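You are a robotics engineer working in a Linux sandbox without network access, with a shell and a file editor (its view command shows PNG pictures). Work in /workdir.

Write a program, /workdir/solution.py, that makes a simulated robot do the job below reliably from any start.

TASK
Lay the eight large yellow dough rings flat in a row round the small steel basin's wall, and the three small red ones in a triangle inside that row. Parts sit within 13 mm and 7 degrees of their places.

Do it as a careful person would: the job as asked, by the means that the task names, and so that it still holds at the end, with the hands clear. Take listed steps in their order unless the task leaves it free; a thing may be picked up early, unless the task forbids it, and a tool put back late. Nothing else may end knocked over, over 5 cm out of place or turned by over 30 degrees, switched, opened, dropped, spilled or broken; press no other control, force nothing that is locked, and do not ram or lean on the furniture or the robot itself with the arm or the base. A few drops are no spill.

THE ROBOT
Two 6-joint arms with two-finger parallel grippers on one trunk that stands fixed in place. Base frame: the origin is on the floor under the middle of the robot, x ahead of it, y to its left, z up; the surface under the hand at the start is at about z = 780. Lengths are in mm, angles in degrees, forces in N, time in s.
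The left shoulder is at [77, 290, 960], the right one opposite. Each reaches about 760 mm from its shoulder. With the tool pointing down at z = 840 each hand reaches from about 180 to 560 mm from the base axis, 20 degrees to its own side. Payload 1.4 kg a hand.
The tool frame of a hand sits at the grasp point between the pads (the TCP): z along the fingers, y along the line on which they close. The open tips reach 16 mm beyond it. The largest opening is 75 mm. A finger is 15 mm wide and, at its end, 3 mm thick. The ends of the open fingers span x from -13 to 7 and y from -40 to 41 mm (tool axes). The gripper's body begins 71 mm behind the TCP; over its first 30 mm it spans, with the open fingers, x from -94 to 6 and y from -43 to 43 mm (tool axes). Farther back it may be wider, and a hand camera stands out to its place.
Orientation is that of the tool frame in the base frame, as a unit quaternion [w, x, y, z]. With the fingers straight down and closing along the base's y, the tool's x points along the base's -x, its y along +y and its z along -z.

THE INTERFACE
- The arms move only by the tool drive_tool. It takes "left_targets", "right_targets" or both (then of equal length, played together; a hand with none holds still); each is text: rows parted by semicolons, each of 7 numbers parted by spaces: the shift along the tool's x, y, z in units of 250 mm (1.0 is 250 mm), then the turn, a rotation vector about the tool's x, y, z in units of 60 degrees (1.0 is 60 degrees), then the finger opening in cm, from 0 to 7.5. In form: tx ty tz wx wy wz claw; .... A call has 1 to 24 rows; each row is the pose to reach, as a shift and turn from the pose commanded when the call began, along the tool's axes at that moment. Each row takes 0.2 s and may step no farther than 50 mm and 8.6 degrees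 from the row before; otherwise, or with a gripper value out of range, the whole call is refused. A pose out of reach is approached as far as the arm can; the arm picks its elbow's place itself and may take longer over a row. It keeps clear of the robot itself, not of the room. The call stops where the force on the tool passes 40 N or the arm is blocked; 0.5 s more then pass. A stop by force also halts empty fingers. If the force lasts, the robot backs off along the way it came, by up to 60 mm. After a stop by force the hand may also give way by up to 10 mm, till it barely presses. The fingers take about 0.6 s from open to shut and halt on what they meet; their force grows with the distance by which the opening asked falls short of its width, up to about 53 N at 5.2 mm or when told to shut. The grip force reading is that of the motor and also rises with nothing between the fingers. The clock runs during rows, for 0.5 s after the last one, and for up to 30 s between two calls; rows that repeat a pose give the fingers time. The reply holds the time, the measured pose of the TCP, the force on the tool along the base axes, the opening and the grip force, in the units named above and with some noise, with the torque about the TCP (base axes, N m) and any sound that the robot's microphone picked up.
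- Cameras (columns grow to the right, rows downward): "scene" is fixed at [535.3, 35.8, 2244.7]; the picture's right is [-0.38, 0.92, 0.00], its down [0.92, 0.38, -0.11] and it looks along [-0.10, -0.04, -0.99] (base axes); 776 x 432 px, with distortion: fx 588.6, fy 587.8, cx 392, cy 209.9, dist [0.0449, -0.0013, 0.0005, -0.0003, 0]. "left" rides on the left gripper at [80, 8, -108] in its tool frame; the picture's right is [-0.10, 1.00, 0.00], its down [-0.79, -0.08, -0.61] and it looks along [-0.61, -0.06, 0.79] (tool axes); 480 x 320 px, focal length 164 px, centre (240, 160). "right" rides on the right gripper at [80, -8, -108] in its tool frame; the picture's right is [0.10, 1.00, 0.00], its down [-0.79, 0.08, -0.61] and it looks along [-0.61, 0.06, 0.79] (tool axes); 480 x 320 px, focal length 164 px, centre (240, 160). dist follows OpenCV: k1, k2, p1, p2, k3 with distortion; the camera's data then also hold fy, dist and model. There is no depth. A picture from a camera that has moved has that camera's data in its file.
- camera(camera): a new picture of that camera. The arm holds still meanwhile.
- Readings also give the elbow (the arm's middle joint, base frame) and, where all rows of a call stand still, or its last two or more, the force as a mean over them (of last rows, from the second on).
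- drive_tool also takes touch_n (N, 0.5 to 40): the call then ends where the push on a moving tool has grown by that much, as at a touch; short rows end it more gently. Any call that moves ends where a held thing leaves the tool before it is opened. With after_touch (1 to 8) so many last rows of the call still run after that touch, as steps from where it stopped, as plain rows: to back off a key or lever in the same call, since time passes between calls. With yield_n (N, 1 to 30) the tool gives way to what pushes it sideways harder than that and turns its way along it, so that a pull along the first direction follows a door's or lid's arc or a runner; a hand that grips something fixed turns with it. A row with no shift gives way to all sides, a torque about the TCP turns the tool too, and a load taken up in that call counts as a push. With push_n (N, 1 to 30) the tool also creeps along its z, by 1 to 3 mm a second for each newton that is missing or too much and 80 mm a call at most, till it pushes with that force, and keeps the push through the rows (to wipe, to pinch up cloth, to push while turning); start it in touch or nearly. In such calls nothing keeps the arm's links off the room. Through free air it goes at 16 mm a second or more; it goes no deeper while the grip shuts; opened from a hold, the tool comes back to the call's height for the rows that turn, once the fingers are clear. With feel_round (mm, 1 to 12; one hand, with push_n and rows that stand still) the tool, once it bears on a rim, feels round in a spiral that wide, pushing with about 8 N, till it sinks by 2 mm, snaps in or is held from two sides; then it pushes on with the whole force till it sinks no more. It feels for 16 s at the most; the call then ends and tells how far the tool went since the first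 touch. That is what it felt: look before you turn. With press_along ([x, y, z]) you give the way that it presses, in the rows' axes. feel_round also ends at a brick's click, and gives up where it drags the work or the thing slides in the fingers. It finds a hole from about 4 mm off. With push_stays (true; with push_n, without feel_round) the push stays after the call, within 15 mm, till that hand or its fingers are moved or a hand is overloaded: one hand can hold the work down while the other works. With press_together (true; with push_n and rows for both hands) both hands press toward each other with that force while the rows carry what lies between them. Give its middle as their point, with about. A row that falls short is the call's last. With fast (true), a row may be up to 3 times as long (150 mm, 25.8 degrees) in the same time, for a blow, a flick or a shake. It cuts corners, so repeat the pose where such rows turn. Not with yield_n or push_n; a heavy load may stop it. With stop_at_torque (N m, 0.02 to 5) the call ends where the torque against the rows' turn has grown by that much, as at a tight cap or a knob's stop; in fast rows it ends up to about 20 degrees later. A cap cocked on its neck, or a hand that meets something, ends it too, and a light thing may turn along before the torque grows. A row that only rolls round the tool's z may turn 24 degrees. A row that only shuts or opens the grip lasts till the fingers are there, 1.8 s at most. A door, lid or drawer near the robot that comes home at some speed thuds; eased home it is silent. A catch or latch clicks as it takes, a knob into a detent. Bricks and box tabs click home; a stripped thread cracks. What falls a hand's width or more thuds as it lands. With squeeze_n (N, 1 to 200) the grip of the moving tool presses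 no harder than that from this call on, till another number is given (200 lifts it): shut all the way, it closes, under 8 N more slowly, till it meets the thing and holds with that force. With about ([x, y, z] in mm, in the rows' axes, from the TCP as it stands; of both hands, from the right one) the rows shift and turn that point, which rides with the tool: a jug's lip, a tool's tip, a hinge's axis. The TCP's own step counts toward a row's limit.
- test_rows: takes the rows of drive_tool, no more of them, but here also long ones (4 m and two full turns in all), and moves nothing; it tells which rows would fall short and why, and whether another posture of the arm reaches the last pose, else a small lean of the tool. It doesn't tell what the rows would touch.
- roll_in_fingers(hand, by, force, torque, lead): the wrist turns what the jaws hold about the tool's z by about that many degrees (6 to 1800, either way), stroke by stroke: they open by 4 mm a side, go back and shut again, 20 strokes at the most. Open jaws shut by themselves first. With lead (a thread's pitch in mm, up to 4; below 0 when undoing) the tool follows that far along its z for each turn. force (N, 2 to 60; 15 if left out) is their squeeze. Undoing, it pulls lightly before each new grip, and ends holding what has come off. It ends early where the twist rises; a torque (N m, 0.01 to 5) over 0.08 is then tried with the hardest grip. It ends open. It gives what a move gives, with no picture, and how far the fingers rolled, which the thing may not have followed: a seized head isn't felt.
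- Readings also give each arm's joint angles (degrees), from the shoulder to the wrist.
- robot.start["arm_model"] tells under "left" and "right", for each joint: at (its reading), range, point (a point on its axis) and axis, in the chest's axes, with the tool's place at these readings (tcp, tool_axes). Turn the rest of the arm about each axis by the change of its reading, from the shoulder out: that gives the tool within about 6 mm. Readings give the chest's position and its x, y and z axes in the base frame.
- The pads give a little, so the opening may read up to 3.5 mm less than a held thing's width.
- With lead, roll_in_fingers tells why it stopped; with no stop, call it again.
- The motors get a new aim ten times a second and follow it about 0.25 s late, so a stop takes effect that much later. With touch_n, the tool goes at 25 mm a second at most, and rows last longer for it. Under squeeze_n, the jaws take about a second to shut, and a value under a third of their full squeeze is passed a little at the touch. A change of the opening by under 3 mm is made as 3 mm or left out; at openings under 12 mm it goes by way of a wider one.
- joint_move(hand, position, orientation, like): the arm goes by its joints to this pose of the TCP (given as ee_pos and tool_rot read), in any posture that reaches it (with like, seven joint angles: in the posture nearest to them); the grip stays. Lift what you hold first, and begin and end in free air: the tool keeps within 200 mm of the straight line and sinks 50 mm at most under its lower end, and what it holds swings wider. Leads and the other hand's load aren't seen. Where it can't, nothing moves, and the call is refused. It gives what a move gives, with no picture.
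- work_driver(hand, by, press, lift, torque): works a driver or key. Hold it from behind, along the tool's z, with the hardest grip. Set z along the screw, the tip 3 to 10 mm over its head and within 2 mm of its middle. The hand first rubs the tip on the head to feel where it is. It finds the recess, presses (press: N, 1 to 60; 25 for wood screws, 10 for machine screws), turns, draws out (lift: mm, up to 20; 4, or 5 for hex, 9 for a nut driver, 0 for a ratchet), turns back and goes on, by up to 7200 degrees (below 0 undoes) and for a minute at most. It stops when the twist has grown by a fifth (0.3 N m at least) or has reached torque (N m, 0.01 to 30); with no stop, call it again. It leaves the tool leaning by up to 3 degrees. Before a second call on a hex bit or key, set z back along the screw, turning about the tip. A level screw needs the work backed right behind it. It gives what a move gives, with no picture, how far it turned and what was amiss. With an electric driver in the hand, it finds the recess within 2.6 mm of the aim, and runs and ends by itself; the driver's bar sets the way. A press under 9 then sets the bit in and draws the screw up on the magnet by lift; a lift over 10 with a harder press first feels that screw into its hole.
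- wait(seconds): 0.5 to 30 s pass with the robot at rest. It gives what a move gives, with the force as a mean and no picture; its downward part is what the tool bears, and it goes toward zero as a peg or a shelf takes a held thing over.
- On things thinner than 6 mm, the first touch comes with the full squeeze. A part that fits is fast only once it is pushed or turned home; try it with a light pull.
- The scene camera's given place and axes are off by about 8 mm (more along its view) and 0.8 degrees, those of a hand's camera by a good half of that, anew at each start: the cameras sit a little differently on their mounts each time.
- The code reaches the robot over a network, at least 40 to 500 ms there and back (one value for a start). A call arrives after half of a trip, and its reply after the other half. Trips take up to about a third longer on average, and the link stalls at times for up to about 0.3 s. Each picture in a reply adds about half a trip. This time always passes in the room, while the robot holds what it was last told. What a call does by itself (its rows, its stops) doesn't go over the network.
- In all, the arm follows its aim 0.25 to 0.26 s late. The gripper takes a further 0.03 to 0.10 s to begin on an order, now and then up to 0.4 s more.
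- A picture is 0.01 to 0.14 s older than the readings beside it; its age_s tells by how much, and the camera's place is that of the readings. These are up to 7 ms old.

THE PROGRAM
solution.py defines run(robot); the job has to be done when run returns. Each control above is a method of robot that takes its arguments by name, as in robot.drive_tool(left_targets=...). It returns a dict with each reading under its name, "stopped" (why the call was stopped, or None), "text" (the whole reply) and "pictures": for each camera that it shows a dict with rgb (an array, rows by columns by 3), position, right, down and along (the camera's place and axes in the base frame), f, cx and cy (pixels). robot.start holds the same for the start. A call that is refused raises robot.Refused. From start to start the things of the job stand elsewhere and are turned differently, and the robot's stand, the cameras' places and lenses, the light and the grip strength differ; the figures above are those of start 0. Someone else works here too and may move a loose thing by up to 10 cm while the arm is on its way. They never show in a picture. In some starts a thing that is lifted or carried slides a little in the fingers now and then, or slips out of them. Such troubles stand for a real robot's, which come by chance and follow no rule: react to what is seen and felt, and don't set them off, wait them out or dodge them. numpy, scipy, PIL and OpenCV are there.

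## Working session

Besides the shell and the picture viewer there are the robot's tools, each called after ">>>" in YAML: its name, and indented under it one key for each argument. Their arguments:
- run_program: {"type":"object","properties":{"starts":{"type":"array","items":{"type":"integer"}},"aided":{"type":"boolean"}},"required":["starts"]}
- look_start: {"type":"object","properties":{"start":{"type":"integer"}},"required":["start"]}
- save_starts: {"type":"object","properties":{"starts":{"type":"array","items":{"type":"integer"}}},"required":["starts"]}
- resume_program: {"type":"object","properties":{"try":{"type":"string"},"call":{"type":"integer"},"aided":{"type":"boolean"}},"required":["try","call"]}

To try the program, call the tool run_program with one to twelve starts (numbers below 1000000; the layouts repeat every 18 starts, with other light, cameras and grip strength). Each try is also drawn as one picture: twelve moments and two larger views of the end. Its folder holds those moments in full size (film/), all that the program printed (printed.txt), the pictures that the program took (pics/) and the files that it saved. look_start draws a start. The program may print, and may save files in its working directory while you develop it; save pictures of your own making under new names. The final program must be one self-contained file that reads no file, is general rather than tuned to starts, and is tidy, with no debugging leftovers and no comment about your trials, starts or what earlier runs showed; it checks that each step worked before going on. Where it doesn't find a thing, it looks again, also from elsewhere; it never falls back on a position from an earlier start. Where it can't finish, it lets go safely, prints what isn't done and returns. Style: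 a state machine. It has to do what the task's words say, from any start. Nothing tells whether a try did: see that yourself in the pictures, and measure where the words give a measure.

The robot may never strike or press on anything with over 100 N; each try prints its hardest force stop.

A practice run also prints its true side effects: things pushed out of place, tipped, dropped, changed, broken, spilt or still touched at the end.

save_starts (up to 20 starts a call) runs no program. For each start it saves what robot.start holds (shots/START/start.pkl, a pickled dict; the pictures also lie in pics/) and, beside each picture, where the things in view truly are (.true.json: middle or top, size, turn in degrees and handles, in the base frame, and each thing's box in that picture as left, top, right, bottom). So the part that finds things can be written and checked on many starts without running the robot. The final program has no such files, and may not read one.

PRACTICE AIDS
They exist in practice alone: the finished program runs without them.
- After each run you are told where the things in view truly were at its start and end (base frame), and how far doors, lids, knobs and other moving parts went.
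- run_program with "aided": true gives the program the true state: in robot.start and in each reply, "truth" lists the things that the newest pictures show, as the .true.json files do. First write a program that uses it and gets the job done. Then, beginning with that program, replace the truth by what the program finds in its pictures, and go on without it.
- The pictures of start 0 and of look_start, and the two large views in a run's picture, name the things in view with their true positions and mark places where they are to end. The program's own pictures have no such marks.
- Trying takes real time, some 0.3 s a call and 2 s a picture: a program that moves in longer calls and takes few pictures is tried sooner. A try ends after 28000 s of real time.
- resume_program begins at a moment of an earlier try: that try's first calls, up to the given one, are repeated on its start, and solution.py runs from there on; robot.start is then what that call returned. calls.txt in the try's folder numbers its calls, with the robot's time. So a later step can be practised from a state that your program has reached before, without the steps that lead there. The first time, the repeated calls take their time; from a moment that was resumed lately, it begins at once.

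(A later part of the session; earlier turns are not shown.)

View /tmp/m0.png

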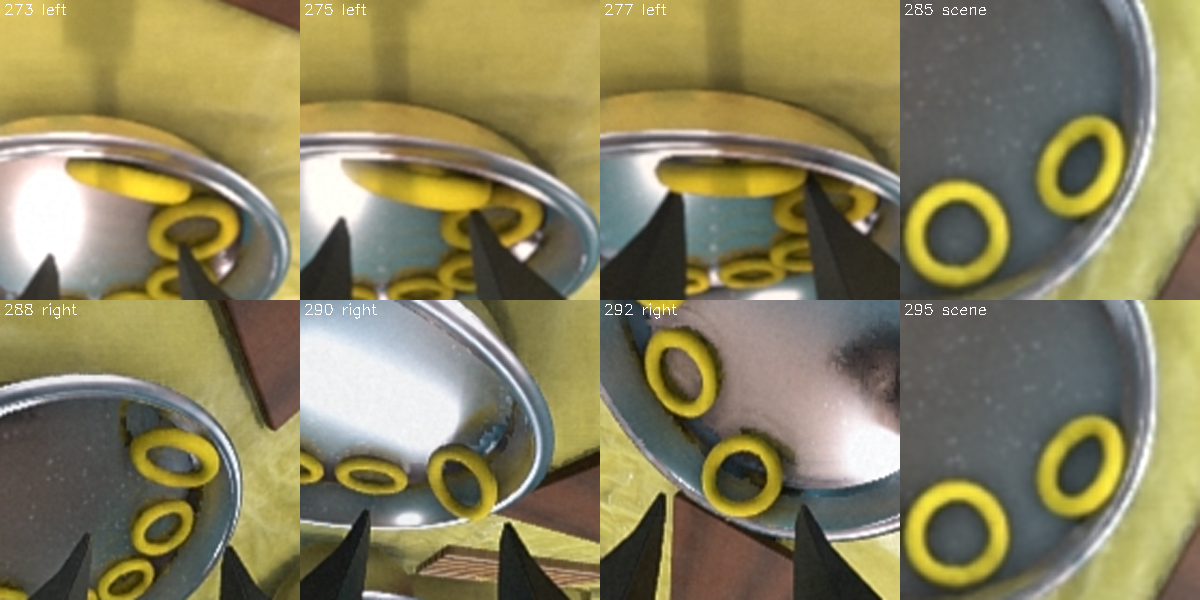

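```bash
cd /workdir/dev; wc -l p?_*.py; cat build.sh; cat p0_head.py; cat p1_vision.py
```

```text
  187 p0_head.py
  304 p1_vision.py
  451 p2_arm.py
  388 p3_plan.py
  471 p4_job.py
  144 p5_dbg.py
 1945 total
#!/bin/bash
cd /workdir/dev
if [ "$1" = final ]; then cat p0_head.py p1_vision.py p2_arm.py p3_plan.py p4_job.py | grep -v '#DBG' > ../solution.py
else cat p0_head.py p1_vision.py p2_arm.py p3_plan.py p4_job.py p5_dbg.py > ../solution.py; fi
python -m py_compile ../solution.py && wc -l ../solution.py
"""Lay eight yellow dough rings round the basin's wall and three red ones inside them.

The job is a state machine that looks afresh before every transfer:

    SURVEY -> CALIBRATE -> SURVEY -> DECIDE -> APPROACH -> GRASP -> CARRY -> LAY
           -> SURVEY -> DECIDE -> ... -> SURVEY -> DECIDE -> FINISH

DECIDE may also call for SLIDE, which moves the basin into reach or out of a ring's way
and back again at the end, for INSPECT, which checks doubtful rings from close by, or for
SEARCH, which looks for rings that the scene camera doesn't show.  RECOVER follows any stop.

The scene camera tells what lies where; the hand cameras guide each grasp and each
setting down.  A ring is held across its width, too lightly to dent it.  Where the hand
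that reaches a ring does not reach its place, it lays it down within reach of the other.

Lengths are in mm and angles in degrees, in the base frame unless said otherwise.
"""
from collections import Counter
from contextlib import suppress
from copy import copy
from dataclasses import dataclass, field, replace
from enum import Enum

import cv2
import numpy as np
from scipy import ndimage
from scipy.optimize import least_squares
from scipy.spatial.transform import Rotation

# The things of the job.
TABLE_Z = 780.0
BOARD_Z = 792.0
FLOOR_Z = 784.0                               # the basin's floor
FLOOR_RADIUS = 103.0
RIM_Z, RIM_RADIUS, RIM_TUBE = 815.0, 119.0, 2.5
TUBE = 5.0                                    # radius of the strand of dough
RADIUS = {"yellow": 21.7, "red": 13.7}        # of the circle that the strand follows
COUNT = {"yellow": 8, "red": 3}
PATTERN = {"yellow": 75.0, "red": 25.5}       # from the basin's middle to the rings' middles
GRIP = {"yellow": 50.3, "red": 35.3}          # the opening that holds a ring with about 1 N
FLAT = {"yellow": 10.0, "red": 16.0}          # a ring that seems to lean less than this lies flat
TOLERANCE = 8.0                               # a ring farther than this from its place is laid anew

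# The hand, in its tool frame.
TIP_Z = 16.0
FINGER_Z = np.r_[TIP_Z:-25:-4, -32, -42, -52]                 # where a finger's sections are taken
FINGER_BACK = np.minimum(-2.5 - 1.05 * (TIP_Z - FINGER_Z), -5)
FINGER_FRONT = np.minimum(5 + 0.4 * (TIP_Z - FINGER_Z), 7)
FINGER_THICKNESS = np.interp(FINGER_Z, [-52, -37, -22, -11, 16], [24, 15, 7.5, 5.5, 3])
FINGERTIP = np.array([3.5, 1.7, TIP_Z])       # the corner that the camera sees; y from the pad
PINCH_X = -1.0                                # where the pads meet a ring
BODY = ((-94, 7), (-43, 43), (-110, -71))
WRIST = ((-90, 0), (-45, 45), (-200, -150))
CAMERA = ((62, 98), (-23, 23), (-125, -92))

# What the robot keeps apart by itself: two balls round the hand, its mounting plate and an arm's base.
BALLS, BALL_RADII = np.array([(-18.0, 0.0, -92.0), (65.0, 0.0, -138.0)]), np.array([72.0, 32.0])
PLATE = np.array([163.0, 440.0, 871.0])       # its upper front corner
BASE_RADIUS = 55.0

UP = np.array([0.0, 0.0, 1.0])
DOWNWARD = np.diag([-1.0, 1.0, -1.0])         # the tool's axes with the fingers straight down


# ---------------------------------------------------------------------------- geometry

def norm(v):
    return np.linalg.norm(v, axis=-1)


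def unit(v):
    return v / np.maximum(norm(v), 1e-9)[..., None]


def turn(vector):
    """The rotation matrices of rotation vectors (radians)."""
    return Rotation.from_rotvec(np.array(vector, float)).as_matrix()


def turn_vector(matrix):
    return Rotation.from_matrix(matrix).as_rotvec()


def about(axis, degrees):
    """Rotations by the given angles about axis 0, 1 or 2."""
    return turn(np.multiply.outer(np.radians(degrees), np.eye(3)[axis]))


def heading(degrees):
    """Level unit vectors."""
    a = np.radians(degrees)
    return np.stack([np.cos(a), np.sin(a), np.zeros_like(a)], -1)


def bearing(v):
    return np.degrees(np.arctan2(v[..., 1], v[..., 0]))


def angle_between(a, b):
    return np.degrees(np.arccos(np.clip(np.sum(a * b, -1), -1, 1)))


def apart(a, b):
    """The level distance between points."""
    return norm((a - b)[..., :2])


def at_height(point, z):
    return np.array([point[0], point[1], z])


def spokes(normal, count):
    """Unit vectors spread evenly round a normal."""
    first = unit(np.cross(normal, [0.6, 0.8, 0.0]))
    a = np.arange(count) * 2 * np.pi / count
    return np.outer(np.cos(a), first) + np.outer(np.sin(a), np.cross(normal, first))


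def corners(box):
    return np.stack(np.meshgrid(*box), -1).reshape(-1, 3).astype(float)


def lattice(box):
    """Points spread through a box."""
    return corners([np.linspace(low, high, 3) for low, high in box])


def finger(opening, side):
    """Points round one finger (side -1 or 1): six for each section, from the tip up."""
    x = np.repeat(np.linspace(FINGER_BACK, FINGER_FRONT, 3, axis=1), 2, axis=1)
    y = side * (opening / 2 + np.outer(FINGER_THICKNESS, [0, 1] * 3))
    return np.stack(np.broadcast_arrays(x, y, FINGER_Z[:, None]), -1)


def fingertips(opening):
    return np.vstack([finger(opening, side)[0] for side in (-1, 1)])


def shrink(vector, by):
    """What is left of a vector beyond a dead zone."""
    return unit(vector) * max(norm(vector) - by, 0)


def excess(value, scale):
    """A cost that grows as the square of a positive value."""
    return (np.maximum(value, 0) / scale) ** 2


@dataclass(eq=False)
class Ring:
    kind: str
    centre: np.ndarray
    normal: np.ndarray = field(default_factory=UP.copy)
    quality: float = 0.0                      # the share of its visible outline that was found
    sightings: list = field(default_factory=list)     # (view, centre in that view)
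    examined: bool = False                    # a hand camera has measured how it lies
    guessed: bool = False                     # the latest scene picture doesn't show it
    faulty: bool = False                      # it rests on another ring or on the wall
    tries: int = 0
    failed: list = field(default_factory=list)        # the camera's sides in the tries that failed

    @property
    def radius(self):
        return RADIUS[self.kind]

    @property
    def width(self):
        return 2 * (self.radius + TUBE)

    @property
    def tilt(self):
        return float(angle_between(self.normal, UP))

    def carried(self, position, rotation):
        """From the frame of a tool at this pose to the base frame."""
        return Ring(self.kind, position + rotation @ self.centre, rotation @ self.normal)

    def in_tool(self, position, rotation):
        return self.carried(-position @ rotation, rotation.T)

    def distance(self, points):
        """From points to the ring's surface."""
        d = points - self.centre
        along = d @ self.normal
        across = np.sqrt(np.maximum(np.sum(d * d, -1) - along ** 2, 0))
        return np.hypot(across - self.radius, along) - TUBE


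# ---------------------------------------------------------------------------- pictures

class View:
    """A picture with its camera's pose and the colour maps that the fits work on."""

    def __init__(self, picture):
        self.position = np.array(picture["position"], float)
        axes = np.array([picture["right"], picture["down"], picture["along"]], float).T
        self.axes = Rotation.from_matrix(axes).as_matrix()
        self.focal = np.array([picture["f"], picture.get("fy", picture["f"])])
        self.middle = np.array([picture["cx"], picture["cy"]]) - 0.5
        self.lens = np.array(picture.get("dist", np.zeros(5)), float)
        self.rgb = cv2.GaussianBlur(picture["rgb"].astype(np.float32), (0, 0), 0.7)
        r, g, b = self.rgb.transpose(2, 0, 1)
        self.yellowness = (g - b) / (g + 25)
        self.redness = (r - g) / (r + g + 25)
        cloth = (self.yellowness > 0.27) & (abs(self.redness) < 0.09) & (g > 60)
        self.cloth, self.cloth_chroma, tinge = 0.41, 80.0, 14.0
        if cloth.sum() > 2000:
            self.cloth, self.cloth_chroma, tinge = (np.median(image[cloth]) for image in (self.yellowness, g - b, r - g))
        red_chroma = (r - g - tinge) / self.cloth_chroma      # unlike the redness, bright cloth doesn't swamp it
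        not_red = np.clip((0.26 - self.redness) / 0.08, 0, 1)
        self.maps = {                         # each runs from 0 off the thing to 1 on it
            "yellow": np.clip((self.yellowness - self.cloth - 0.03) / 0.16, 0, 1) * not_red,
            "red": np.clip(np.maximum((self.redness - 0.26) / 0.2, (red_chroma - 0.3) / 0.5), 0, 1),
            "steel": np.clip((self.cloth - 0.06 - self.yellowness) / (self.cloth - 0.12), 0, 1),
        }

    def project(self, points):
        local = (points - self.position) @ self.axes
        u = local[..., :2] / np.maximum(local[..., 2:], 1.0)
        if self.lens.any():
            k1, k2, p1, p2, k3 = self.lens
            x, y = u[..., 0], u[..., 1]
            r2 = x * x + y * y
            k = 1 + r2 * (k1 + r2 * (k2 + r2 * k3))
            u = np.stack([x * k + 2 * p1 * x * y + p2 * (r2 + 2 * x * x),
                          y * k + 2 * p2 * x * y + p1 * (r2 + 2 * y * y)], -1)
        return u * self.focal + self.middle

    def pixels_per_mm(self, point):
        return self.focal[0] / max((point - self.position) @ self.axes[:, 2], 20.0)

    def sample(self, image, pixels):
        """Values of an image at pixels; NaN outside the picture and where it is hidden."""
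        return ndimage.map_coordinates(image, [pixels[..., 1], pixels[..., 0]], order=1, cval=np.nan)

    def hull(self, points, margin):
        """The pixels in the convex hull of these points, and within a margin round it."""
        mask = np.zeros(self.rgb.shape[:2], np.uint8)
        pixels = np.clip(self.project(points.reshape(-1, 3)), -5000, 5000)
        cv2.fillConvexPoly(mask, cv2.convexHull(np.int32(np.round(pixels))), 1)
        return cv2.dilate(mask, np.ones((2 * margin + 1,) * 2, np.uint8)) > 0

    def hide(self, points, margin=2):
        """Leave the hull of these points out of all fits."""
        hidden = self.hull(points, margin)
        for image in self.maps.values():
            image[hidden] = np.nan

    def allow_for_glare(self, rim):
        """Inside the basin, where glare makes them pale, tell the rings by any strong colour."""
        inside = self.hull(rim + (RIM_RADIUS - 8) * spokes(UP, 36), 0)
        r, g, b = self.rgb.transpose(2, 0, 1)
        for kind, chroma in (("yellow", g - b - np.maximum(r - g - 30, 0)), ("red", r - g)):
            strong = np.clip((chroma / self.cloth_chroma - 0.4) / 0.4, 0, 1)
            self.maps[kind] = np.maximum(self.maps[kind], inside * strong)

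    def unsquashed(self, centre, axis, ratio):
        """The view in which a thing that is squashed along an axis has its own shape again."""
        squash = np.eye(3) + (ratio - 1) * np.outer(axis, axis)
        view = copy(self)
        view.position, view.axes = centre + np.linalg.solve(squash, self.position - centre), squash @ self.axes
        return view


class Grid:
    """A level grid of cells on which pictures are seen from straight above."""
    CELL = 2.0

    def __init__(self, low, high):
        self.low = np.array(low[:2], float)
        x, y = (np.arange(a, b, self.CELL) for a, b in zip(low[:2], high[:2]))
        self.xy = np.stack(np.meshgrid(x, y, indexing="ij"), -1)

    def resample(self, view, image, z):
        points = np.dstack([self.xy, np.full(self.xy.shape[:2], z)])
        return view.sample(image, view.project(points))

    def band_mean(self, values, inner, outer):
        """Round each cell: the mean of the seen values in an annulus, and the share seen."""
        n = int(outer / self.CELL) + 1
        r = self.CELL * np.hypot(*np.mgrid[-n:n + 1, -n:n + 1])
        kernel = ((r >= inner) & (r <= outer)).astype(np.float32)
        total, seen = (cv2.filter2D(a.astype(np.float32), -1, kernel / kernel.sum(),
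                                    borderType=cv2.BORDER_CONSTANT)
                       for a in (np.nan_to_num(values), np.isfinite(values)))
        return total / np.maximum(seen, 0.05), seen

    def peaks(self, score, least, spacing):
        """The places of the local maxima, best first."""
        size = 2 * int(spacing / self.CELL) + 1
        top = (score >= ndimage.maximum_filter(score, size)) & (score > least)
        return self.xy[top][np.argsort(-score[top])]

    def look_up(self, values, points):
        cell = np.round((points[..., :2] - self.low) / self.CELL).astype(int)
        cell = np.clip(cell, 0, np.array(values.shape) - 1)
        return values[cell[..., 0], cell[..., 1]]


WORKSPACE = ((140.0, -740.0), (860.0, 760.0))


def outline(eye, centre, normal, radius, tube, count):
    """Points on a torus's outer, then inner outline, with their outward and lengthwise directions."""
    out = spokes(normal, count)
    strand, along = centre + radius * out, np.cross(normal, out)
    side = unit(np.cross(strand - eye, along)) * np.sign((eye - centre) @ normal)
    return (np.vstack([strand + tube * side, strand - tube * side]),
            np.vstack([side, -side]), np.vstack([along, along]), strand)


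def trace_edges(view, kind, centre, normal, reach):
    """Search up to reach pixels across a modelled outline for the edge in the picture.

    Returns the outline's points, the edge's offsets from them (pixels, outward), how a
    shift of each point changes its offset, which edges were found and which were in view.
    """
    shape = (RIM_RADIUS, RIM_TUBE, 120) if kind == "steel" else (RADIUS[kind], TUBE, 40)
    points, outward, along, strand = outline(view.position, centre, normal, *shape)
    rays = unit(points - view.position)
    if kind == "steel":
        visible = np.arange(len(points)) < len(strand)
    else:
        visible = norm(np.cross(rays[:, None], strand - view.position)).min(1) > TUBE - 0.4
    visible &= (points - view.position) @ view.axes[:, 2] > 25
    pixels = view.project(points)
    slopes = np.stack([(view.project(points + 0.1 * e) - pixels) / 0.1 for e in np.eye(3)], -1)
    tangent = unit(np.einsum("nij,nj->ni", slopes, along))
    across = np.column_stack([tangent[:, 1], -tangent[:, 0]])
    across *= np.sign(np.einsum("ni,nij,nj->n", across, slopes, outward))[:, None]

    steps = np.arange(-reach - 1.5, reach + 1.6, 0.5)
    profile = view.sample(view.maps[kind], pixels[:, None] + steps[:, None] * across[:, None])
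    visible &= np.isfinite(profile[:, abs(steps) < 1.6]).all(1)
    fall = np.nan_to_num(profile[:, :-4] - profile[:, 4:])
    steps = steps[2:-2]
    best = np.argmax((fall * (1 - 0.3 * (steps / reach) ** 2))[:, 1:-1], 1) + 1
    a, b, c = (fall[np.arange(len(fall)), best + i] for i in (-1, 0, 1))
    found = visible & (b > 0.25)
    if kind != "steel":                       # against its own colour a ring shows no edge
        visible &= found | (profile < 0.6).any(1)
    offsets = steps[best] + np.clip(0.25 * (a - c) / np.minimum(a - 2 * b + c, -1e-3), -0.75, 0.75)
    return points, offsets, np.einsum("ni,nij->nj", across, slopes), found, visible


def fit_outline(kind, sightings, normal, spread, tilt_spread, capture=4.0):
    """Fit one normal, and a centre for each (view, centre) sighting, to the edges seen.

    spread (mm; along x, y, z) and tilt_spread tell how well the guess is known, capture
    how far off its outline may be.  Returns the centres, the normal, and for each
    sighting the share of the visible outline that fits and the share that is visible.
    """
    views = [view for view, _ in sightings]
    guess = np.array([centre for _, centre in sightings], float)
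    centres, first_normal, count = guess.copy(), normal, len(views)
    swell = np.zeros(count)                   # blur makes an outline seem wider, in pixels
    stiffness = np.r_[np.tile(np.r_[1 / np.asarray(spread, float), 2.0], count),
                      np.full(3, 1 / np.radians(tilt_spread))] ** 2
    for part in (1.0, 0.8, 0.6, 0.4, 0.3, 0.3, 0.3):
        error = np.r_[np.column_stack([guess - centres, -swell]).ravel(), np.cross(normal, first_normal)]
        matrix, pull = np.diag(stiffness), stiffness * error
        quality, seen = [], []
        for i, view in enumerate(views):
            scale = view.pixels_per_mm(centres[i])
            reach = max(1.5, np.ceil(2 * part * capture * scale) / 2)
            points, offsets, slopes, found, visible = trace_edges(view, kind, centres[i], normal, reach)
            misfit = offsets - swell[i]
            rows = np.zeros((len(points), len(pull)))
            rows[:, 4 * i:4 * i + 3], rows[:, 4 * i + 3] = slopes, 1.0
            rows[:, -3:] = np.cross(points - centres[i], slopes)
            weights = found / (1 + (misfit / (0.35 * reach)) ** 2)
            matrix += rows.T @ (rows * weights[:, None])
            pull += rows.T @ (misfit * weights)
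            fits = found * np.exp(-(misfit / (0.6 + 0.4 * scale)) ** 2)
            quality.append(fits.sum() / max(visible.sum(), 1))
            seen.append(visible.mean() * (2 if kind == "steel" else 1))
        step = np.linalg.solve(matrix, pull)
        centres += step[:-3].reshape(count, 4)[:, :3]
        swell += step[3:-3:4]
        normal = turn(step[-3:]) @ normal
    return centres, normal, quality, seen


def leanings(normal):
    """A normal and others that lean from it by up to 45 degrees."""
    leant = [np.cos(a) * normal + np.sin(a) * spokes(normal, n)
             for a, n in ((np.radians(15), 6), (np.radians(30), 10), (np.radians(45), 14))]
    return np.vstack([normal, *leant])


def likely_poses(view, kind, centre, normal, search):
    """Coarse search round a guess: the best few (centre, normal) with unlike normals."""
    steps = np.linspace(-search, search, 2 * int(search / 2.5) + 1)
    axes = spokes(normal, 4)[:2]
    shifts = np.stack(np.meshgrid(steps, steps), -1).reshape(-1, 2) @ axes
    moved = (view.project(centre + shifts) - view.project(centre))[:, None]
    poses = []
    for leant in leanings(normal):
        flanks, _, _, strand = outline(view.position, centre, leant, RADIUS[kind], TUBE + 4, 20)
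        values = view.sample(view.maps[kind], view.project(np.vstack([strand, flanks])) + moved)
        on, outside, inside = np.split(values, 3, axis=1)
        contrast = on - 0.4 * outside - 0.6 * inside
        score = np.nansum(contrast, 1) / np.maximum(np.isfinite(contrast).sum(1), 11)
        poses.append((score.max(), centre + shifts[np.argmax(score)], leant))
    poses.sort(key=lambda pose: -pose[0])
    chosen = []
    for score, place, leant in poses:
        if score > max(0.2, 0.7 * poses[0][0]) and all(angle_between(leant, n) > 25 for _, n in chosen):
            chosen.append((place, leant))
    return chosen[:3]


def locate_ring(view, guess, search, spread, tilt_spread):
    """The ring near a guess, fitted to this view and to the guess's earlier sightings, or None."""
    best, best_score = None, 0.0
    for centre, normal in likely_poses(view, guess.kind, guess.centre, guess.normal, search):
        sightings = [(view, centre)] + guess.sightings
        centres, normal, quality, seen = fit_outline(guess.kind, sightings, normal, spread, tilt_spread)
        turned = angle_between(normal, guess.normal)      # one view fits two ways of leaning alike
        score = np.mean(quality) - 0.002 * turned
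        if quality[0] > 0.5 and seen[0] > 0.35 and turned < min(3 * tilt_spread + 20, 55) and score > best_score:
            fitted = [(v, c) for (v, _), c in zip(sightings, centres)]
            best, best_score = Ring(guess.kind, centres[0], normal, quality[0], fitted), score
    return best


def find_rings(view, grid, resting, spread, tilt_spread):
    """All rings on a part of the table, the surest first; resting(kind, point) tells how one would lie."""
    rings = []
    for kind, radius in RADIUS.items():
        values = grid.resample(view, view.maps[kind], TABLE_Z + 12)
        on, seen = grid.band_mean(values, radius - 4, radius + 4)
        hole, _ = grid.band_mean(values, 0, radius - 8)
        labels, count = ndimage.label(values > 0.5)
        blobs = [grid.xy[labels == label] for label in range(1, count + 1)]
        blobs = [cells for cells in blobs if 0.3 < len(cells) * grid.CELL ** 2 / (4 * np.pi * radius * TUBE) < 1.8]
        found = []
        for seed in [*grid.peaks((on - hole) * (seen > 0.4), 0.25, 12), *(cells.mean(0) for cells in blobs)]:
            guess = resting(kind, seed)
            if all(apart(guess.centre, ring.centre) > 10 for ring in found):
                found += filter(None, [locate_ring(view, guess, 7.5, spread, tilt_spread)])
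        for cells in blobs:                   # from afar, a leaning ring may show no hole
            guess = resting(kind, cells.mean(0))
            if (view.pixels_per_mm(guess.centre) * (radius - TUBE) < 5
                    and abs(norm(cells - cells.mean(0)).max() - radius - TUBE) < 5):
                found.append(guess)
        for ring in sorted(found, key=lambda ring: -ring.quality):
            if all(other.kind != kind or apart(ring.centre, other.centre) > 10 for other in rings):
                rings.append(ring)
    return rings


def locate_basin(view, guess, spread, tilt_spread=0.7, captures=(10.0,)):
    """The basin's rim near a guess of its middle, or None; its quality is the share of it that was found."""
    centre, normal = guess, UP
    for capture in captures:
        (centre,), normal, (fitting,), (seen,) = fit_outline("steel", [(view, centre)], normal, spread, tilt_spread, capture)
    return Ring("steel", centre, normal, fitting * seen) if fitting > 0.45 and fitting * seen > 0.1 else None


def find_basin(view, grid, spread, tilt_spread=0.7):
    """The basin's rim anywhere on a part of the table, if much of it is in view; else None."""
    values = grid.resample(view, view.maps["steel"], RIM_Z)
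    edge = RIM_RADIUS + RIM_TUBE
    wall, seen = grid.band_mean(values, edge - 9, edge - 2)
    around, _ = grid.band_mean(values, edge + 2, edge + 9)
    seeds = grid.peaks((wall - around) * (seen > 0.4), 0.25, 20)[:3]
    rims = (locate_basin(view, at_height(seed, RIM_Z), spread, tilt_spread, (20.0, 8.0)) for seed in seeds)
    return max((rim for rim in rims if rim and rim.quality > 0.35), key=lambda rim: rim.quality, default=None)


def find_fingertip(view, bare, point):
    """The direction to the fingertip near a point, or None; bare shows what is behind it."""
    left, top = np.round(view.project(point)).astype(int) - (20, 16)
    window = np.s_[top:top + 38, left:left + 41]
    front, back = (v.rgb[window][..., :2].mean(-1) for v in (view, bare))
    contrast = back - np.percentile(front[-8:], 15)
    cover = np.clip(((back - front) / np.maximum(contrast, 10) - 0.15) / 0.7, 0, 1)
    labels, _ = ndimage.label(cover > 0.5)
    if not labels[-12:].any():
        return None
    cover *= ndimage.binary_dilation(labels == np.bincount(labels[-12:].ravel())[1:].argmax() + 1, iterations=3)
    width = cover.sum(1)
    row = int(np.argmax(width >= 1.8))        # half the width of the blunt end, whatever the blur
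    if not 3 <= row < 30:
        return None
    column = np.average(np.arange(41), weights=cover[row - 1:row + 2].sum(0))
    if contrast[row - 3:row + 5, max(int(column) - 4, 0):int(column) + 6].min() < 25:
        return None
    pixel = (left + column, top + row - (width[row] - 1.8) / (width[row] - width[row - 1]))
    return unit(view.axes @ np.r_[(pixel - view.middle) / view.focal, 1])
```

```bash
cd /workdir/dev; cat p2_arm.py
```

```text
# ---------------------------------------------------------------------------- the arms

JOINTS = [0, 1, 3, 4, 5, 6]                   # of the seven readings; the third is a dummy
ELBOW, ROLL = 2, 5
TRAVEL_Z = 842.0                              # fingertips and rings pass over the basin from here up
ASKED_STEP, STEP = 2.1, 2.8                   # the fingers' shortest step: as it is asked for, and as it is made
FELT = 0.45                                   # N: the least squeeze that tells of a ring
TOUCH = 2.0                                   # N: a push that ends a careful move
SIZE_TRUST = {"steel": 0.6, "yellow": 0.55, "red": 0.18}      # in the distance that a thing's size tells of


class Stopped(Exception):
    """The robot ended a move early."""


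class Slipping(Stopped):
    """The robot took the held thing for lost; a light grip may set that off, too."""


class Touch(Stopped):
    """A careful move has met something."""


def posture(azimuth, pitch, yaw, roll):
    """The tool's axes for the angles of the arm's plane and of the wrist."""
    return about(2, azimuth) @ about(1, pitch) @ about(0, yaw) @ about(2, roll) @ DOWNWARD


def wrist_angles(azimuth, rotation):
    """The inverse of posture: pitch, yaw and roll."""
    m = about(2, -azimuth) @ rotation @ DOWNWARD
    return np.degrees([np.arctan2(m[..., 0, 2], m[..., 2, 2]), -np.arcsin(np.clip(m[..., 1, 2], -1, 1)),
                       np.arctan2(m[..., 1, 0], m[..., 1, 1])])


def upward(rotation):
    """The steepest way up that keeps a ring midway between the fingers."""
    return unit(UP - rotation[:, 1] * rotation[2, 1])


def phasor(degrees):
    return np.exp(1j * np.radians(degrees))


class Kinematics:
    """An arm that swings about the vertical, pitches thrice, yaws and rolls.

    Points in the arm's plane are complex numbers: height + 1j * distance from the base.
    """

    def __init__(self, start, side):
        model = start["arm_model"][side]
        chest, origin = np.array(start["chest axes"]), np.array(start["chest position"])
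        points = np.array(model["point"])[JOINTS] @ chest + origin
        axes = np.array(model["axis"])[JOINTS] @ chest
        tool = Rotation.from_matrix((np.array(model["tool_axes"]) @ chest).T).as_matrix()
        wrist = points[5] + axes[5] * ((points[4] - points[5]) @ axes[5])
        outward = unit(np.cross(axes[1], UP))
        self.base = at_height(points[0], 0.0)
        self.wrist = (wrist - np.array(model["tcp"]) @ chest - origin) @ tool
        chain = (np.vstack([points[1:4], wrist]) - self.base) @ (UP + 1j * outward)
        upper, fore, link = np.diff(chain)
        pitch, yaw, roll = wrist_angles(bearing(outward), tool)
        self.shoulder, self.upper, self.fore = chain[0], abs(upper), abs(fore)
        self.link = link / phasor(pitch)
        # The angles of the plane, the links and the wrist are gearing @ joints + zero.
        self.gearing = np.diag(np.sign([axes[0] @ UP, 1, 1, 1, axes[4] @ outward, axes[5] @ UP]))
        self.gearing[[2, 3, 3], [1, 1, 2]] = 1
        angles = np.r_[bearing(outward), np.angle([upper, fore], deg=True), pitch, yaw, roll]
        self.zero = angles - self.gearing @ np.array(model["at"])[JOINTS]
        self.limits = np.array(model["range"])[JOINTS].T
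        self.limits[0, ELBOW] = self.zero[1] - self.zero[2] + 7       # just short of straight

    def forward(self, joints):
        azimuth, upper, fore, pitch, yaw, roll = (joints @ self.gearing.T + self.zero).T
        rotation = posture(azimuth, pitch, yaw, roll)
        wrist = self.shoulder + self.upper * phasor(upper) + self.fore * phasor(fore) + self.link * phasor(pitch)
        place = self.base + heading(azimuth) * wrist.imag[..., None] + UP * wrist.real[..., None]
        return place - rotation @ self.wrist, rotation

    def inverse(self, position, rotation, least_bend=0.0):
        """The joints for tool poses; out of reach, the arm points at them with the least bend."""
        wrist = position + rotation @ self.wrist - self.base
        azimuth = bearing(wrist)
        pitch, yaw, roll = wrist_angles(azimuth, rotation)
        span = wrist[..., 2] + 1j * norm(wrist[..., :2]) - self.shoulder - self.link * phasor(pitch)
        cosine = (abs(span) ** 2 - self.upper ** 2 - self.fore ** 2) / (2 * self.upper * self.fore)
        bend = np.maximum(np.degrees(np.arccos(np.clip(cosine, -1, 1))), least_bend)
        upper = np.angle(span / (self.upper + self.fore * phasor(bend)), deg=True)
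        return self.joints_for(np.stack([azimuth, upper, upper + bend, pitch, yaw, roll], -1))

    def joints_for(self, angles):
        return (angles - self.zero) @ np.linalg.inv(self.gearing).T

    def outreach(self, joints):
        """How far the wrist is held out from the shoulder."""
        _, upper, fore, *_ = self.gearing @ joints + self.zero
        return (self.upper * phasor(upper) + self.fore * phasor(fore)).imag

    def margins(self, joints):
        return np.minimum(joints - self.limits[0], self.limits[1] - joints)

    def room(self, joints):
        """The gap between the hand and the robot's own body."""
        position, rotation = self.forward(joints)
        balls = position[..., None, :] + BALLS @ rotation.swapaxes(-1, -2)
        to_plate, to_base = norm(np.maximum(abs(balls) - PLATE, 0)), apart(balls, self.base) - BASE_RADIUS
        return (np.minimum(to_plate, to_base) - BALL_RADII).min(-1)

    def between(self, first, last):
        """Joints that ease the tool from one pose to another, straight in height and radius."""
        (start, end), turns = self.forward(np.array([first, last]))
        angle = max(np.degrees(norm(turn_vector(turns[0].T @ turns[1]))), abs(last - first)[[0, ROLL]].max())
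        count = int(np.ceil(max(norm(end - start) / 26, angle / 5))) + 1
        part = 0.5 - 0.5 * np.cos(np.pi * np.arange(1, count + 1) / count)
        plain = first + np.outer(part, last - first)
        ends = np.array([(bearing(p - self.base), apart(p, self.base), p[2]) for p in (start, end)])
        azimuth, radius, height = (ends[0] + np.outer(part, ends[1] - ends[0])).T
        places = self.base + heading(azimuth) * radius[:, None] + np.outer(height, UP)
        exact = self.inverse(places, self.forward(plain)[1])
        return np.where((self.margins(exact) > 0).all(1)[:, None], exact, plain)


class Arm:
    """An arm with its hand and camera, corrected for joint friction and for crooked readings."""
    FRICTION = np.array([0.5, 0.37, 1.0, 1.13, 0.9, 0.82])    # by how much a moving motor trails its aim
    SAG = np.array([0.0, 0.0, 0.21, 0.0, 0.0, 0.0])           # and by how much its load drags it on
    PER_MM = np.outer([0.0033, 0.0007], np.eye(6)[1])         # both grow with the arm's outreach
    PLAY = np.array([0.2, 0.06, 0.04, 0.08, 0.1, 0.05])       # by how much a link trails its motor
    SPREAD = np.array([2.5, 2.5, 2.5, 2.5, 2.5, 3.0, 25.0, 25.0, 4.0])    # of offsets and shift

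    def __init__(self, robot, side, arms):
        self.robot, self.side, self.arms = robot, side, arms
        self.kinematics = Kinematics(robot.start, side)
        self.aim = self.motors(robot.start)   # the joints of the commanded pose
        self.read(robot.start)
        self.opening = min(self.width, 75.0)
        self.forget()
        view = View(robot.start["pictures"][side])
        position, rotation = self.pose()
        self.mount = self.given_mount = (view.position - position) @ rotation
        self.mount_axes = rotation.T @ view.axes
        self.tip_rays = {-1: [], 1: []}       # from the camera to each fingertip, in the tool frame
        self.parked = False
        self.gripped = self.held = None       # the ring in the tool frame: as taken, and as last seen

    # Poses

    def motors(self, reply):
        rotation = Rotation.from_quat(np.roll(reply[self.side + "_tool_rot"], -1)).as_matrix()
        return self.kinematics.inverse(np.array(reply[self.side + "_ee_pos"]), rotation)

    def settle(self, motors):
        self.joints = motors - self.PLAY * np.clip((self.aim - motors) / 0.15, -1, 1)

    def read(self, reply):
        self.settle(self.motors(reply))
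        self.width = reply[self.side + "_gripper_width"]
        self.squeeze = reply[self.side + "_gripper_force"]
        if reply["stopped"]:                  # then both arms are told to stay where they are
            for arm in self.arms:
                arm.aim = arm.motors(reply)
            reason = reply["stopped"]
            raise (Slipping if "left the tool" in reason else Touch if "as was asked" in reason else Stopped)(reason)

    def pose(self):
        position, rotation = self.kinematics.forward(self.joints + self.offsets)
        return position + self.shift, rotation

    def solve(self, position, rotation):
        return self.kinematics.inverse(position - self.shift, rotation, 12.0) - self.offsets

    def strain(self, position, rotation):
        """A cost for poses near the end of the arm's reach or near the robot's body; infinite beyond."""
        joints = self.solve(position, rotation)
        margins, room = self.kinematics.margins(joints), self.kinematics.room(joints)
        cost = excess([10, 10, 28, 10, 10, 10] - margins, np.array([5, 5, 8, 5, 5, 8])).sum(-1) + excess(25 - room, 8)
        return np.where((margins > [4, 4, 12, 3, 4, 4]).all(-1) & (room > 10), cost, np.inf)

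    def overhang(self, rotation):
        """How far the fingertips, or the ring that they hold, reach below the TCP."""
        lowest = (fingertips(self.opening) @ rotation[2]).min()
        if self.held:
            ring = self.held.carried(np.zeros(3), rotation)
            lowest = min(lowest, ring.centre[2] - ring.radius * norm(ring.normal[:2]) - TUBE)
        return -lowest

    def over(self, place, rotation, gap):
        """Where the TCP is when the held ring hangs over a place, with this gap under all."""
        return at_height(place - rotation @ self.held.centre, place[2] - TUBE + gap + self.overhang(rotation))

    def tucked(self, azimuth):
        """Joints with the hand drawn in high above the table."""
        return self.kinematics.joints_for(np.array([azimuth, 8.0, 84.0, 0.0, 0.0, 0.0]))

    def azimuth(self, joints):
        return (self.kinematics.gearing @ joints + self.kinematics.zero)[0]

    # Moves

    def lag(self, joints, way):
        """How far the aims have to be ahead of joints that turn this way (signs)."""
        friction, sag = [self.FRICTION, self.SAG] + self.PER_MM * self.kinematics.outreach(joints)
        return way * (friction + self.PLAY) - sag

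    def drive(self, aims, openings, **options):
        """Give the robot a row for each aim (joints) and opening."""
        openings = np.broadcast_to(openings, len(aims))
        for i in range(0, len(aims), 24):
            origin, frame = self.kinematics.forward(self.aim)
            positions, rotations = self.kinematics.forward(np.array(aims[i:i + 24]))
            rows = np.column_stack([(positions - origin) @ frame / 250,
                                    np.degrees(turn_vector(frame.T @ rotations)) / 60, openings[i:i + 24] / 10])
            text = "; ".join(" ".join(f"{value:.6f}" for value in row) for row in rows)
            reply = self.robot.drive_tool(**{self.side + "_targets": text}, **options)
            self.aim, self.opening = aims[i:i + 24][-1], openings[i:i + 24][-1]
            self.read(reply)
            if "out of reach" in reply["text"]:       # the robot has then set the commanded pose back
                motors = self.motors(reply)
                self.aim = motors + np.clip(self.aim - motors, self.lag(motors, -1), self.lag(motors, 1))
                break

    def glide(self, aims, stride=46.0, **options):
        """Pass through the aims in rows of at most this stride, and come to rest."""
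        rows = []
        for first, last in zip([self.aim, *aims], aims):
            (start, end), turns = self.kinematics.forward(np.array([first, last]))
            angle = np.degrees(norm(turn_vector(turns[0].T @ turns[1])))
            rows.extend(np.linspace(first, last, int(max(norm(end - start) / stride, angle / 8)) + 2)[1:])
        self.drive(rows + [rows[-1]] * 2, self.opening, **options)

    def lead(self, path):
        """The aims that lead each joint along a path by as much as it trails."""
        aims, aim, reached, way = [], self.aim, self.joints, np.zeros(6, int)
        for joints in path:
            moving = abs(joints - reached) > 0.08
            new_way = np.where(moving, np.sign(joints - reached), way).astype(int)
            if (new_way != way).any() and not way.all():      # take up the slack before setting off
                aim = np.where(new_way != way, reached + self.lag(reached, new_way), aim)
                aims.append(aim)
            aim = np.where(moving, joints + self.lag(joints, new_way), aim)
            aims.append(aim)
            reached, way = np.where(moving, joints, reached), new_way
        return aims

    def follow(self, goals, stride=46.0):
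        """Move through the goals (joints); whether a slip was real is left to the next look."""
        for _ in range(8):
            path = [self.joints]
            for goal in np.clip(goals, *self.kinematics.limits):
                path.extend(self.kinematics.between(path[-1], goal))
            with suppress(Slipping):
                self.glide(self.lead(path[1:]), stride)
                break
        reached, wanted = self.kinematics.forward(np.array([self.joints, path[-1]]))[0]
        if norm(wanted - reached) > 25:
            raise Stopped("the hand fell short of its goal")

    def travel(self, position, rotation):
        """Go to a pose at travelling height, from another such pose or from the parking place."""
        goal = self.solve(position, rotation)
        goals = [self.tucked(self.azimuth(goal)), goal] if self.parked else [goal]
        self.parked = False
        self.follow(goals)

    def hover(self, position, rotation):
        self.travel(at_height(position, TRAVEL_Z + self.overhang(rotation)), rotation)

    def descent(self, position, rotation):
        """Joints for a lower pose, pitched a little if that spares the shoulder and elbow from turning back."""
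        pitches = np.arange(-3, 3.1, 0.25)
        axis = heading(self.azimuth(self.joints) + 90)
        goals = self.solve(position, turn(np.outer(np.radians(pitches), axis)) @ rotation)
        onward = (goals - self.joints)[:, 1:4] * (1, 1, -1)
        cost = excess(abs(pitches), 1.5) + excess((0.7, 1.2, 1.0) - onward, np.array([0.5, 1.0, 1.0])).sum(1)
        return np.clip(goals[np.argmin(cost)], *self.kinematics.limits)

    def lower(self, position, rotation):
        self.follow([self.descent(position, rotation)])

    def touch_down(self, position, rotation, beyond):
        """Creep down to a pose and a little beyond, then cease to push; tells whether the hand met something."""
        end, stopped_at = position - beyond * upward(rotation), np.inf
        for _ in range(4):
            aims = self.lead([self.descent(end, rotation)])
            try:
                self.glide(aims[:1])          # taking up the slack would pass for a touch
                self.glide(aims[-1:], 2.5, touch_n=TOUCH)
            except (Touch, Slipping):
                height = self.pose()[0][2]
                dbg("    stop at %.1f" % (height - position[2]))  #DBG
                if height < position[2] + 4 or height > stopped_at - 1:
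                    break
                stopped_at = height
            else:
                with suppress(Slipping):
                    self.glide([self.joints + self.lag(self.joints, 0)])
                break
        return self.pose()[0][2] > end[2] + 2.5

    def rise(self):
        """Go straight up to travelling height."""
        position, rotation = self.pose()
        self.follow([self.solve(at_height(position, max(position[2], TRAVEL_Z + self.overhang(rotation))), rotation)])

    def park(self):
        """Swing out of the scene camera's view; the move by joints also sets the commanded pose anew."""
        if self.parked:
            return
        self.follow([self.tucked(self.azimuth(self.joints))])
        goal = self.tucked(75.0 * np.sign(self.kinematics.base[1]))
        position, rotation = self.kinematics.forward(goal)
        reply = self.robot.joint_move(hand=self.side, position=position.tolist(),
                                      orientation=np.roll(Rotation.from_matrix(rotation).as_quat(), 1).tolist(),
                                      like=np.insert(goal, 2, 0.0).tolist())
        self.aim = goal
        self.read(reply)
        self.parked = True

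    # The fingers

    def open(self, opening):
        with suppress(Slipping):
            self.drive([self.aim], opening)
        dbg("    fingers %.1f -> %.1f / %.1f" % (opening, self.width, self.squeeze))  #DBG

    def take(self, ring, grip):
        """Close on a ring (in the tool frame) in short steps: longer ones overshoot and dent it."""
        self.open(grip + 2 * STEP)
        for _ in range(3):
            if self.width > grip + STEP / 2:
                self.open(self.width - ASKED_STEP)
        self.opening = self.width
        self.gripped = self.held = ring

    def let_go(self, opening):
        self.gripped = self.held = None
        self.open(opening)
        self.rise()

    # The camera

    def look(self):
        """A picture, posed in the table's frame, with the hand itself masked."""
        view = View(self.robot.camera(camera=self.side)["pictures"][self.side])
        rotation = view.axes @ self.mount_axes.T
        self.settle(self.kinematics.inverse(view.position - rotation @ self.given_mount, rotation))
        position, rotation = self.pose()
        view.position, view.axes = position + rotation @ self.mount, rotation @ self.mount_axes
        parts = [corners(((-30, 9), np.array([-1, 1]) * max(48, self.width / 2 + 28), (-100, -66)))]
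        for side in (-1, 1):
            parts += [finger(self.width, side)[:11], finger(self.width, side)[10:]]
        for part in parts:
            view.hide(position + part @ rotation.T)
        return view

    def check_held(self, view):
        """See how the ring now sits in the fingers, and mask it; tells whether it is seen or felt."""
        position, rotation = self.pose()
        guess = self.gripped.carried(position, rotation)
        round_again = view.unsquashed(guess.centre, rotation[:, 1], self.width / (guess.width + 0.6))
        seen = locate_ring(round_again, guess, 10.0, (4, 4, 2), 10.0)
        dbg_held(self, self.gripped, seen)  #DBG
        found = seen and norm(seen.centre - guess.centre) < 18 and abs((seen.centre - position) @ rotation[:, 1]) < 3.5
        if found and seen.quality > 0.6:
            seen = seen.in_tool(position, rotation)
            shift, ray = seen.centre - self.gripped.centre, unit(seen.centre - self.mount)
            along = ray * (shift @ ray)       # this shows only in the ring's size
            pivot = shrink(np.cross(self.gripped.normal, seen.normal) * (0, 1, 0), np.radians(5))
            self.held = Ring(seen.kind, seen.centre - along + shrink(along, 2), turn(pivot) @ self.gripped.normal)
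        ring = self.held.carried(position, rotation)
        around = spokes(ring.normal, 24)
        coloured = view.sample(view.maps[ring.kind], view.project(ring.centre + ring.radius * around)) > 0.5
        view.hide(ring.centre + ring.width / 2 * around, 4)
        return found or coloured.mean() > 0.2 or self.squeeze > FELT

    @staticmethod
    def wide_tip(side):
        return (FINGERTIP + (0, 37.5, 0)) * (1, side, 1)

    def sight_fingertips(self, wide):
        """Find the fingertips in a picture taken wide open, against one taken nearly shut."""
        self.open(12.0)
        narrow = self.look()
        position, rotation = self.pose()
        for side, rays in self.tip_rays.items():
            ray = find_fingertip(wide, narrow, position + rotation @ self.wide_tip(side))
            if ray is not None:
                rays.append(ray @ rotation)

    def fit_mount(self):
        """Place the camera on the hand where the rays to both fingertips meet."""
        matrix, pull = np.eye(3) / 400, self.given_mount / 400
        for side, rays in self.tip_rays.items():
            if rays:
                ray = unit(np.median(rays, 0))
                across = np.eye(3) - np.outer(ray, ray)
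                matrix, pull = matrix + across, pull + across @ self.wide_tip(side)
        self.mount = np.linalg.solve(matrix, pull)

    def knows_fingertips(self):
        """Whether most sightings of each fingertip, and at least two, agree."""
        return all(rays and np.sum(angle_between(unit(np.median(rays, 0)), np.array(rays)) < 0.3) >= 2
                   for rays in self.tip_rays.values())

    def note(self, view, seen, place):
        """Remember that what the view shows as seen (a ring or the rim) lies at place on the table."""
        point = (seen.centre - view.position) @ view.axes
        distance, along = norm(point), np.outer(unit(point), unit(point))
        sideways, lengthways = 1.5 + distance / 300, 1 + distance ** 2 / (18000 * SIZE_TRUST[seen.kind])
        self.landmarks.append((self.joints, point, (np.eye(3) - along) / sideways + along / lengthways, place.copy()))

    def note_level(self, view, rim, place):
        """Remember that the rim, which the view shows as a whole, is level: its axis runs straight up."""
        point = (rim.centre + 3000 * rim.normal - view.position) @ view.axes
        self.landmarks.append((self.joints, point, np.eye(3) / (3000 * np.radians(0.45)), place + 3000 * UP))

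    def note_touch(self, height):
        """Remember that the lower fingertip stands on a surface of this height."""
        position, rotation = self.pose()
        tips = fingertips(self.width)
        tip, up = tips[np.argmin(tips @ rotation[2])], rotation[2] @ self.mount_axes
        self.landmarks.append((self.joints, (tip - self.mount) @ self.mount_axes, np.outer(up, up) / 1.2,
                               at_height(position + rotation @ tip, height)))

    def anchor(self, view, seen, place):
        """Shift the arm's frame, till the next refit, so that what is seen comes to lie at place."""
        ray, shift = seen.centre - view.position, place - seen.centre
        shift -= ray * (1 - SIZE_TRUST[seen.kind]) * shift[2] / ray[2]
        self.shift, view.position = self.shift + shift, view.position + shift

    def forget(self):
        self.offsets, self.shift = np.zeros(6), np.zeros(3)       # from the readings to the table
        self.landmarks = []                   # (joints, point in the camera's frame, weights, place on the table)

    def refit(self):
        """Fit the joints' offsets and the shift to all landmarks."""
        if not self.landmarks:
            return
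        joints, points, weights, places = map(np.array, zip(*self.landmarks))

        def misfits(x):
            position, rotation = self.kinematics.forward(joints + x[:6])
            in_tool = np.einsum("ni,nij->nj", places - position - x[6:], rotation)
            error = (in_tool - self.mount) @ self.mount_axes - points
            return np.r_[np.einsum("nij,nj->ni", weights, error).ravel(), x / self.SPREAD]

        fit = least_squares(misfits, np.r_[self.offsets, self.shift], loss="soft_l1", x_scale=self.SPREAD)
        self.offsets, self.shift = fit.x[:6], fit.x[6:]
```

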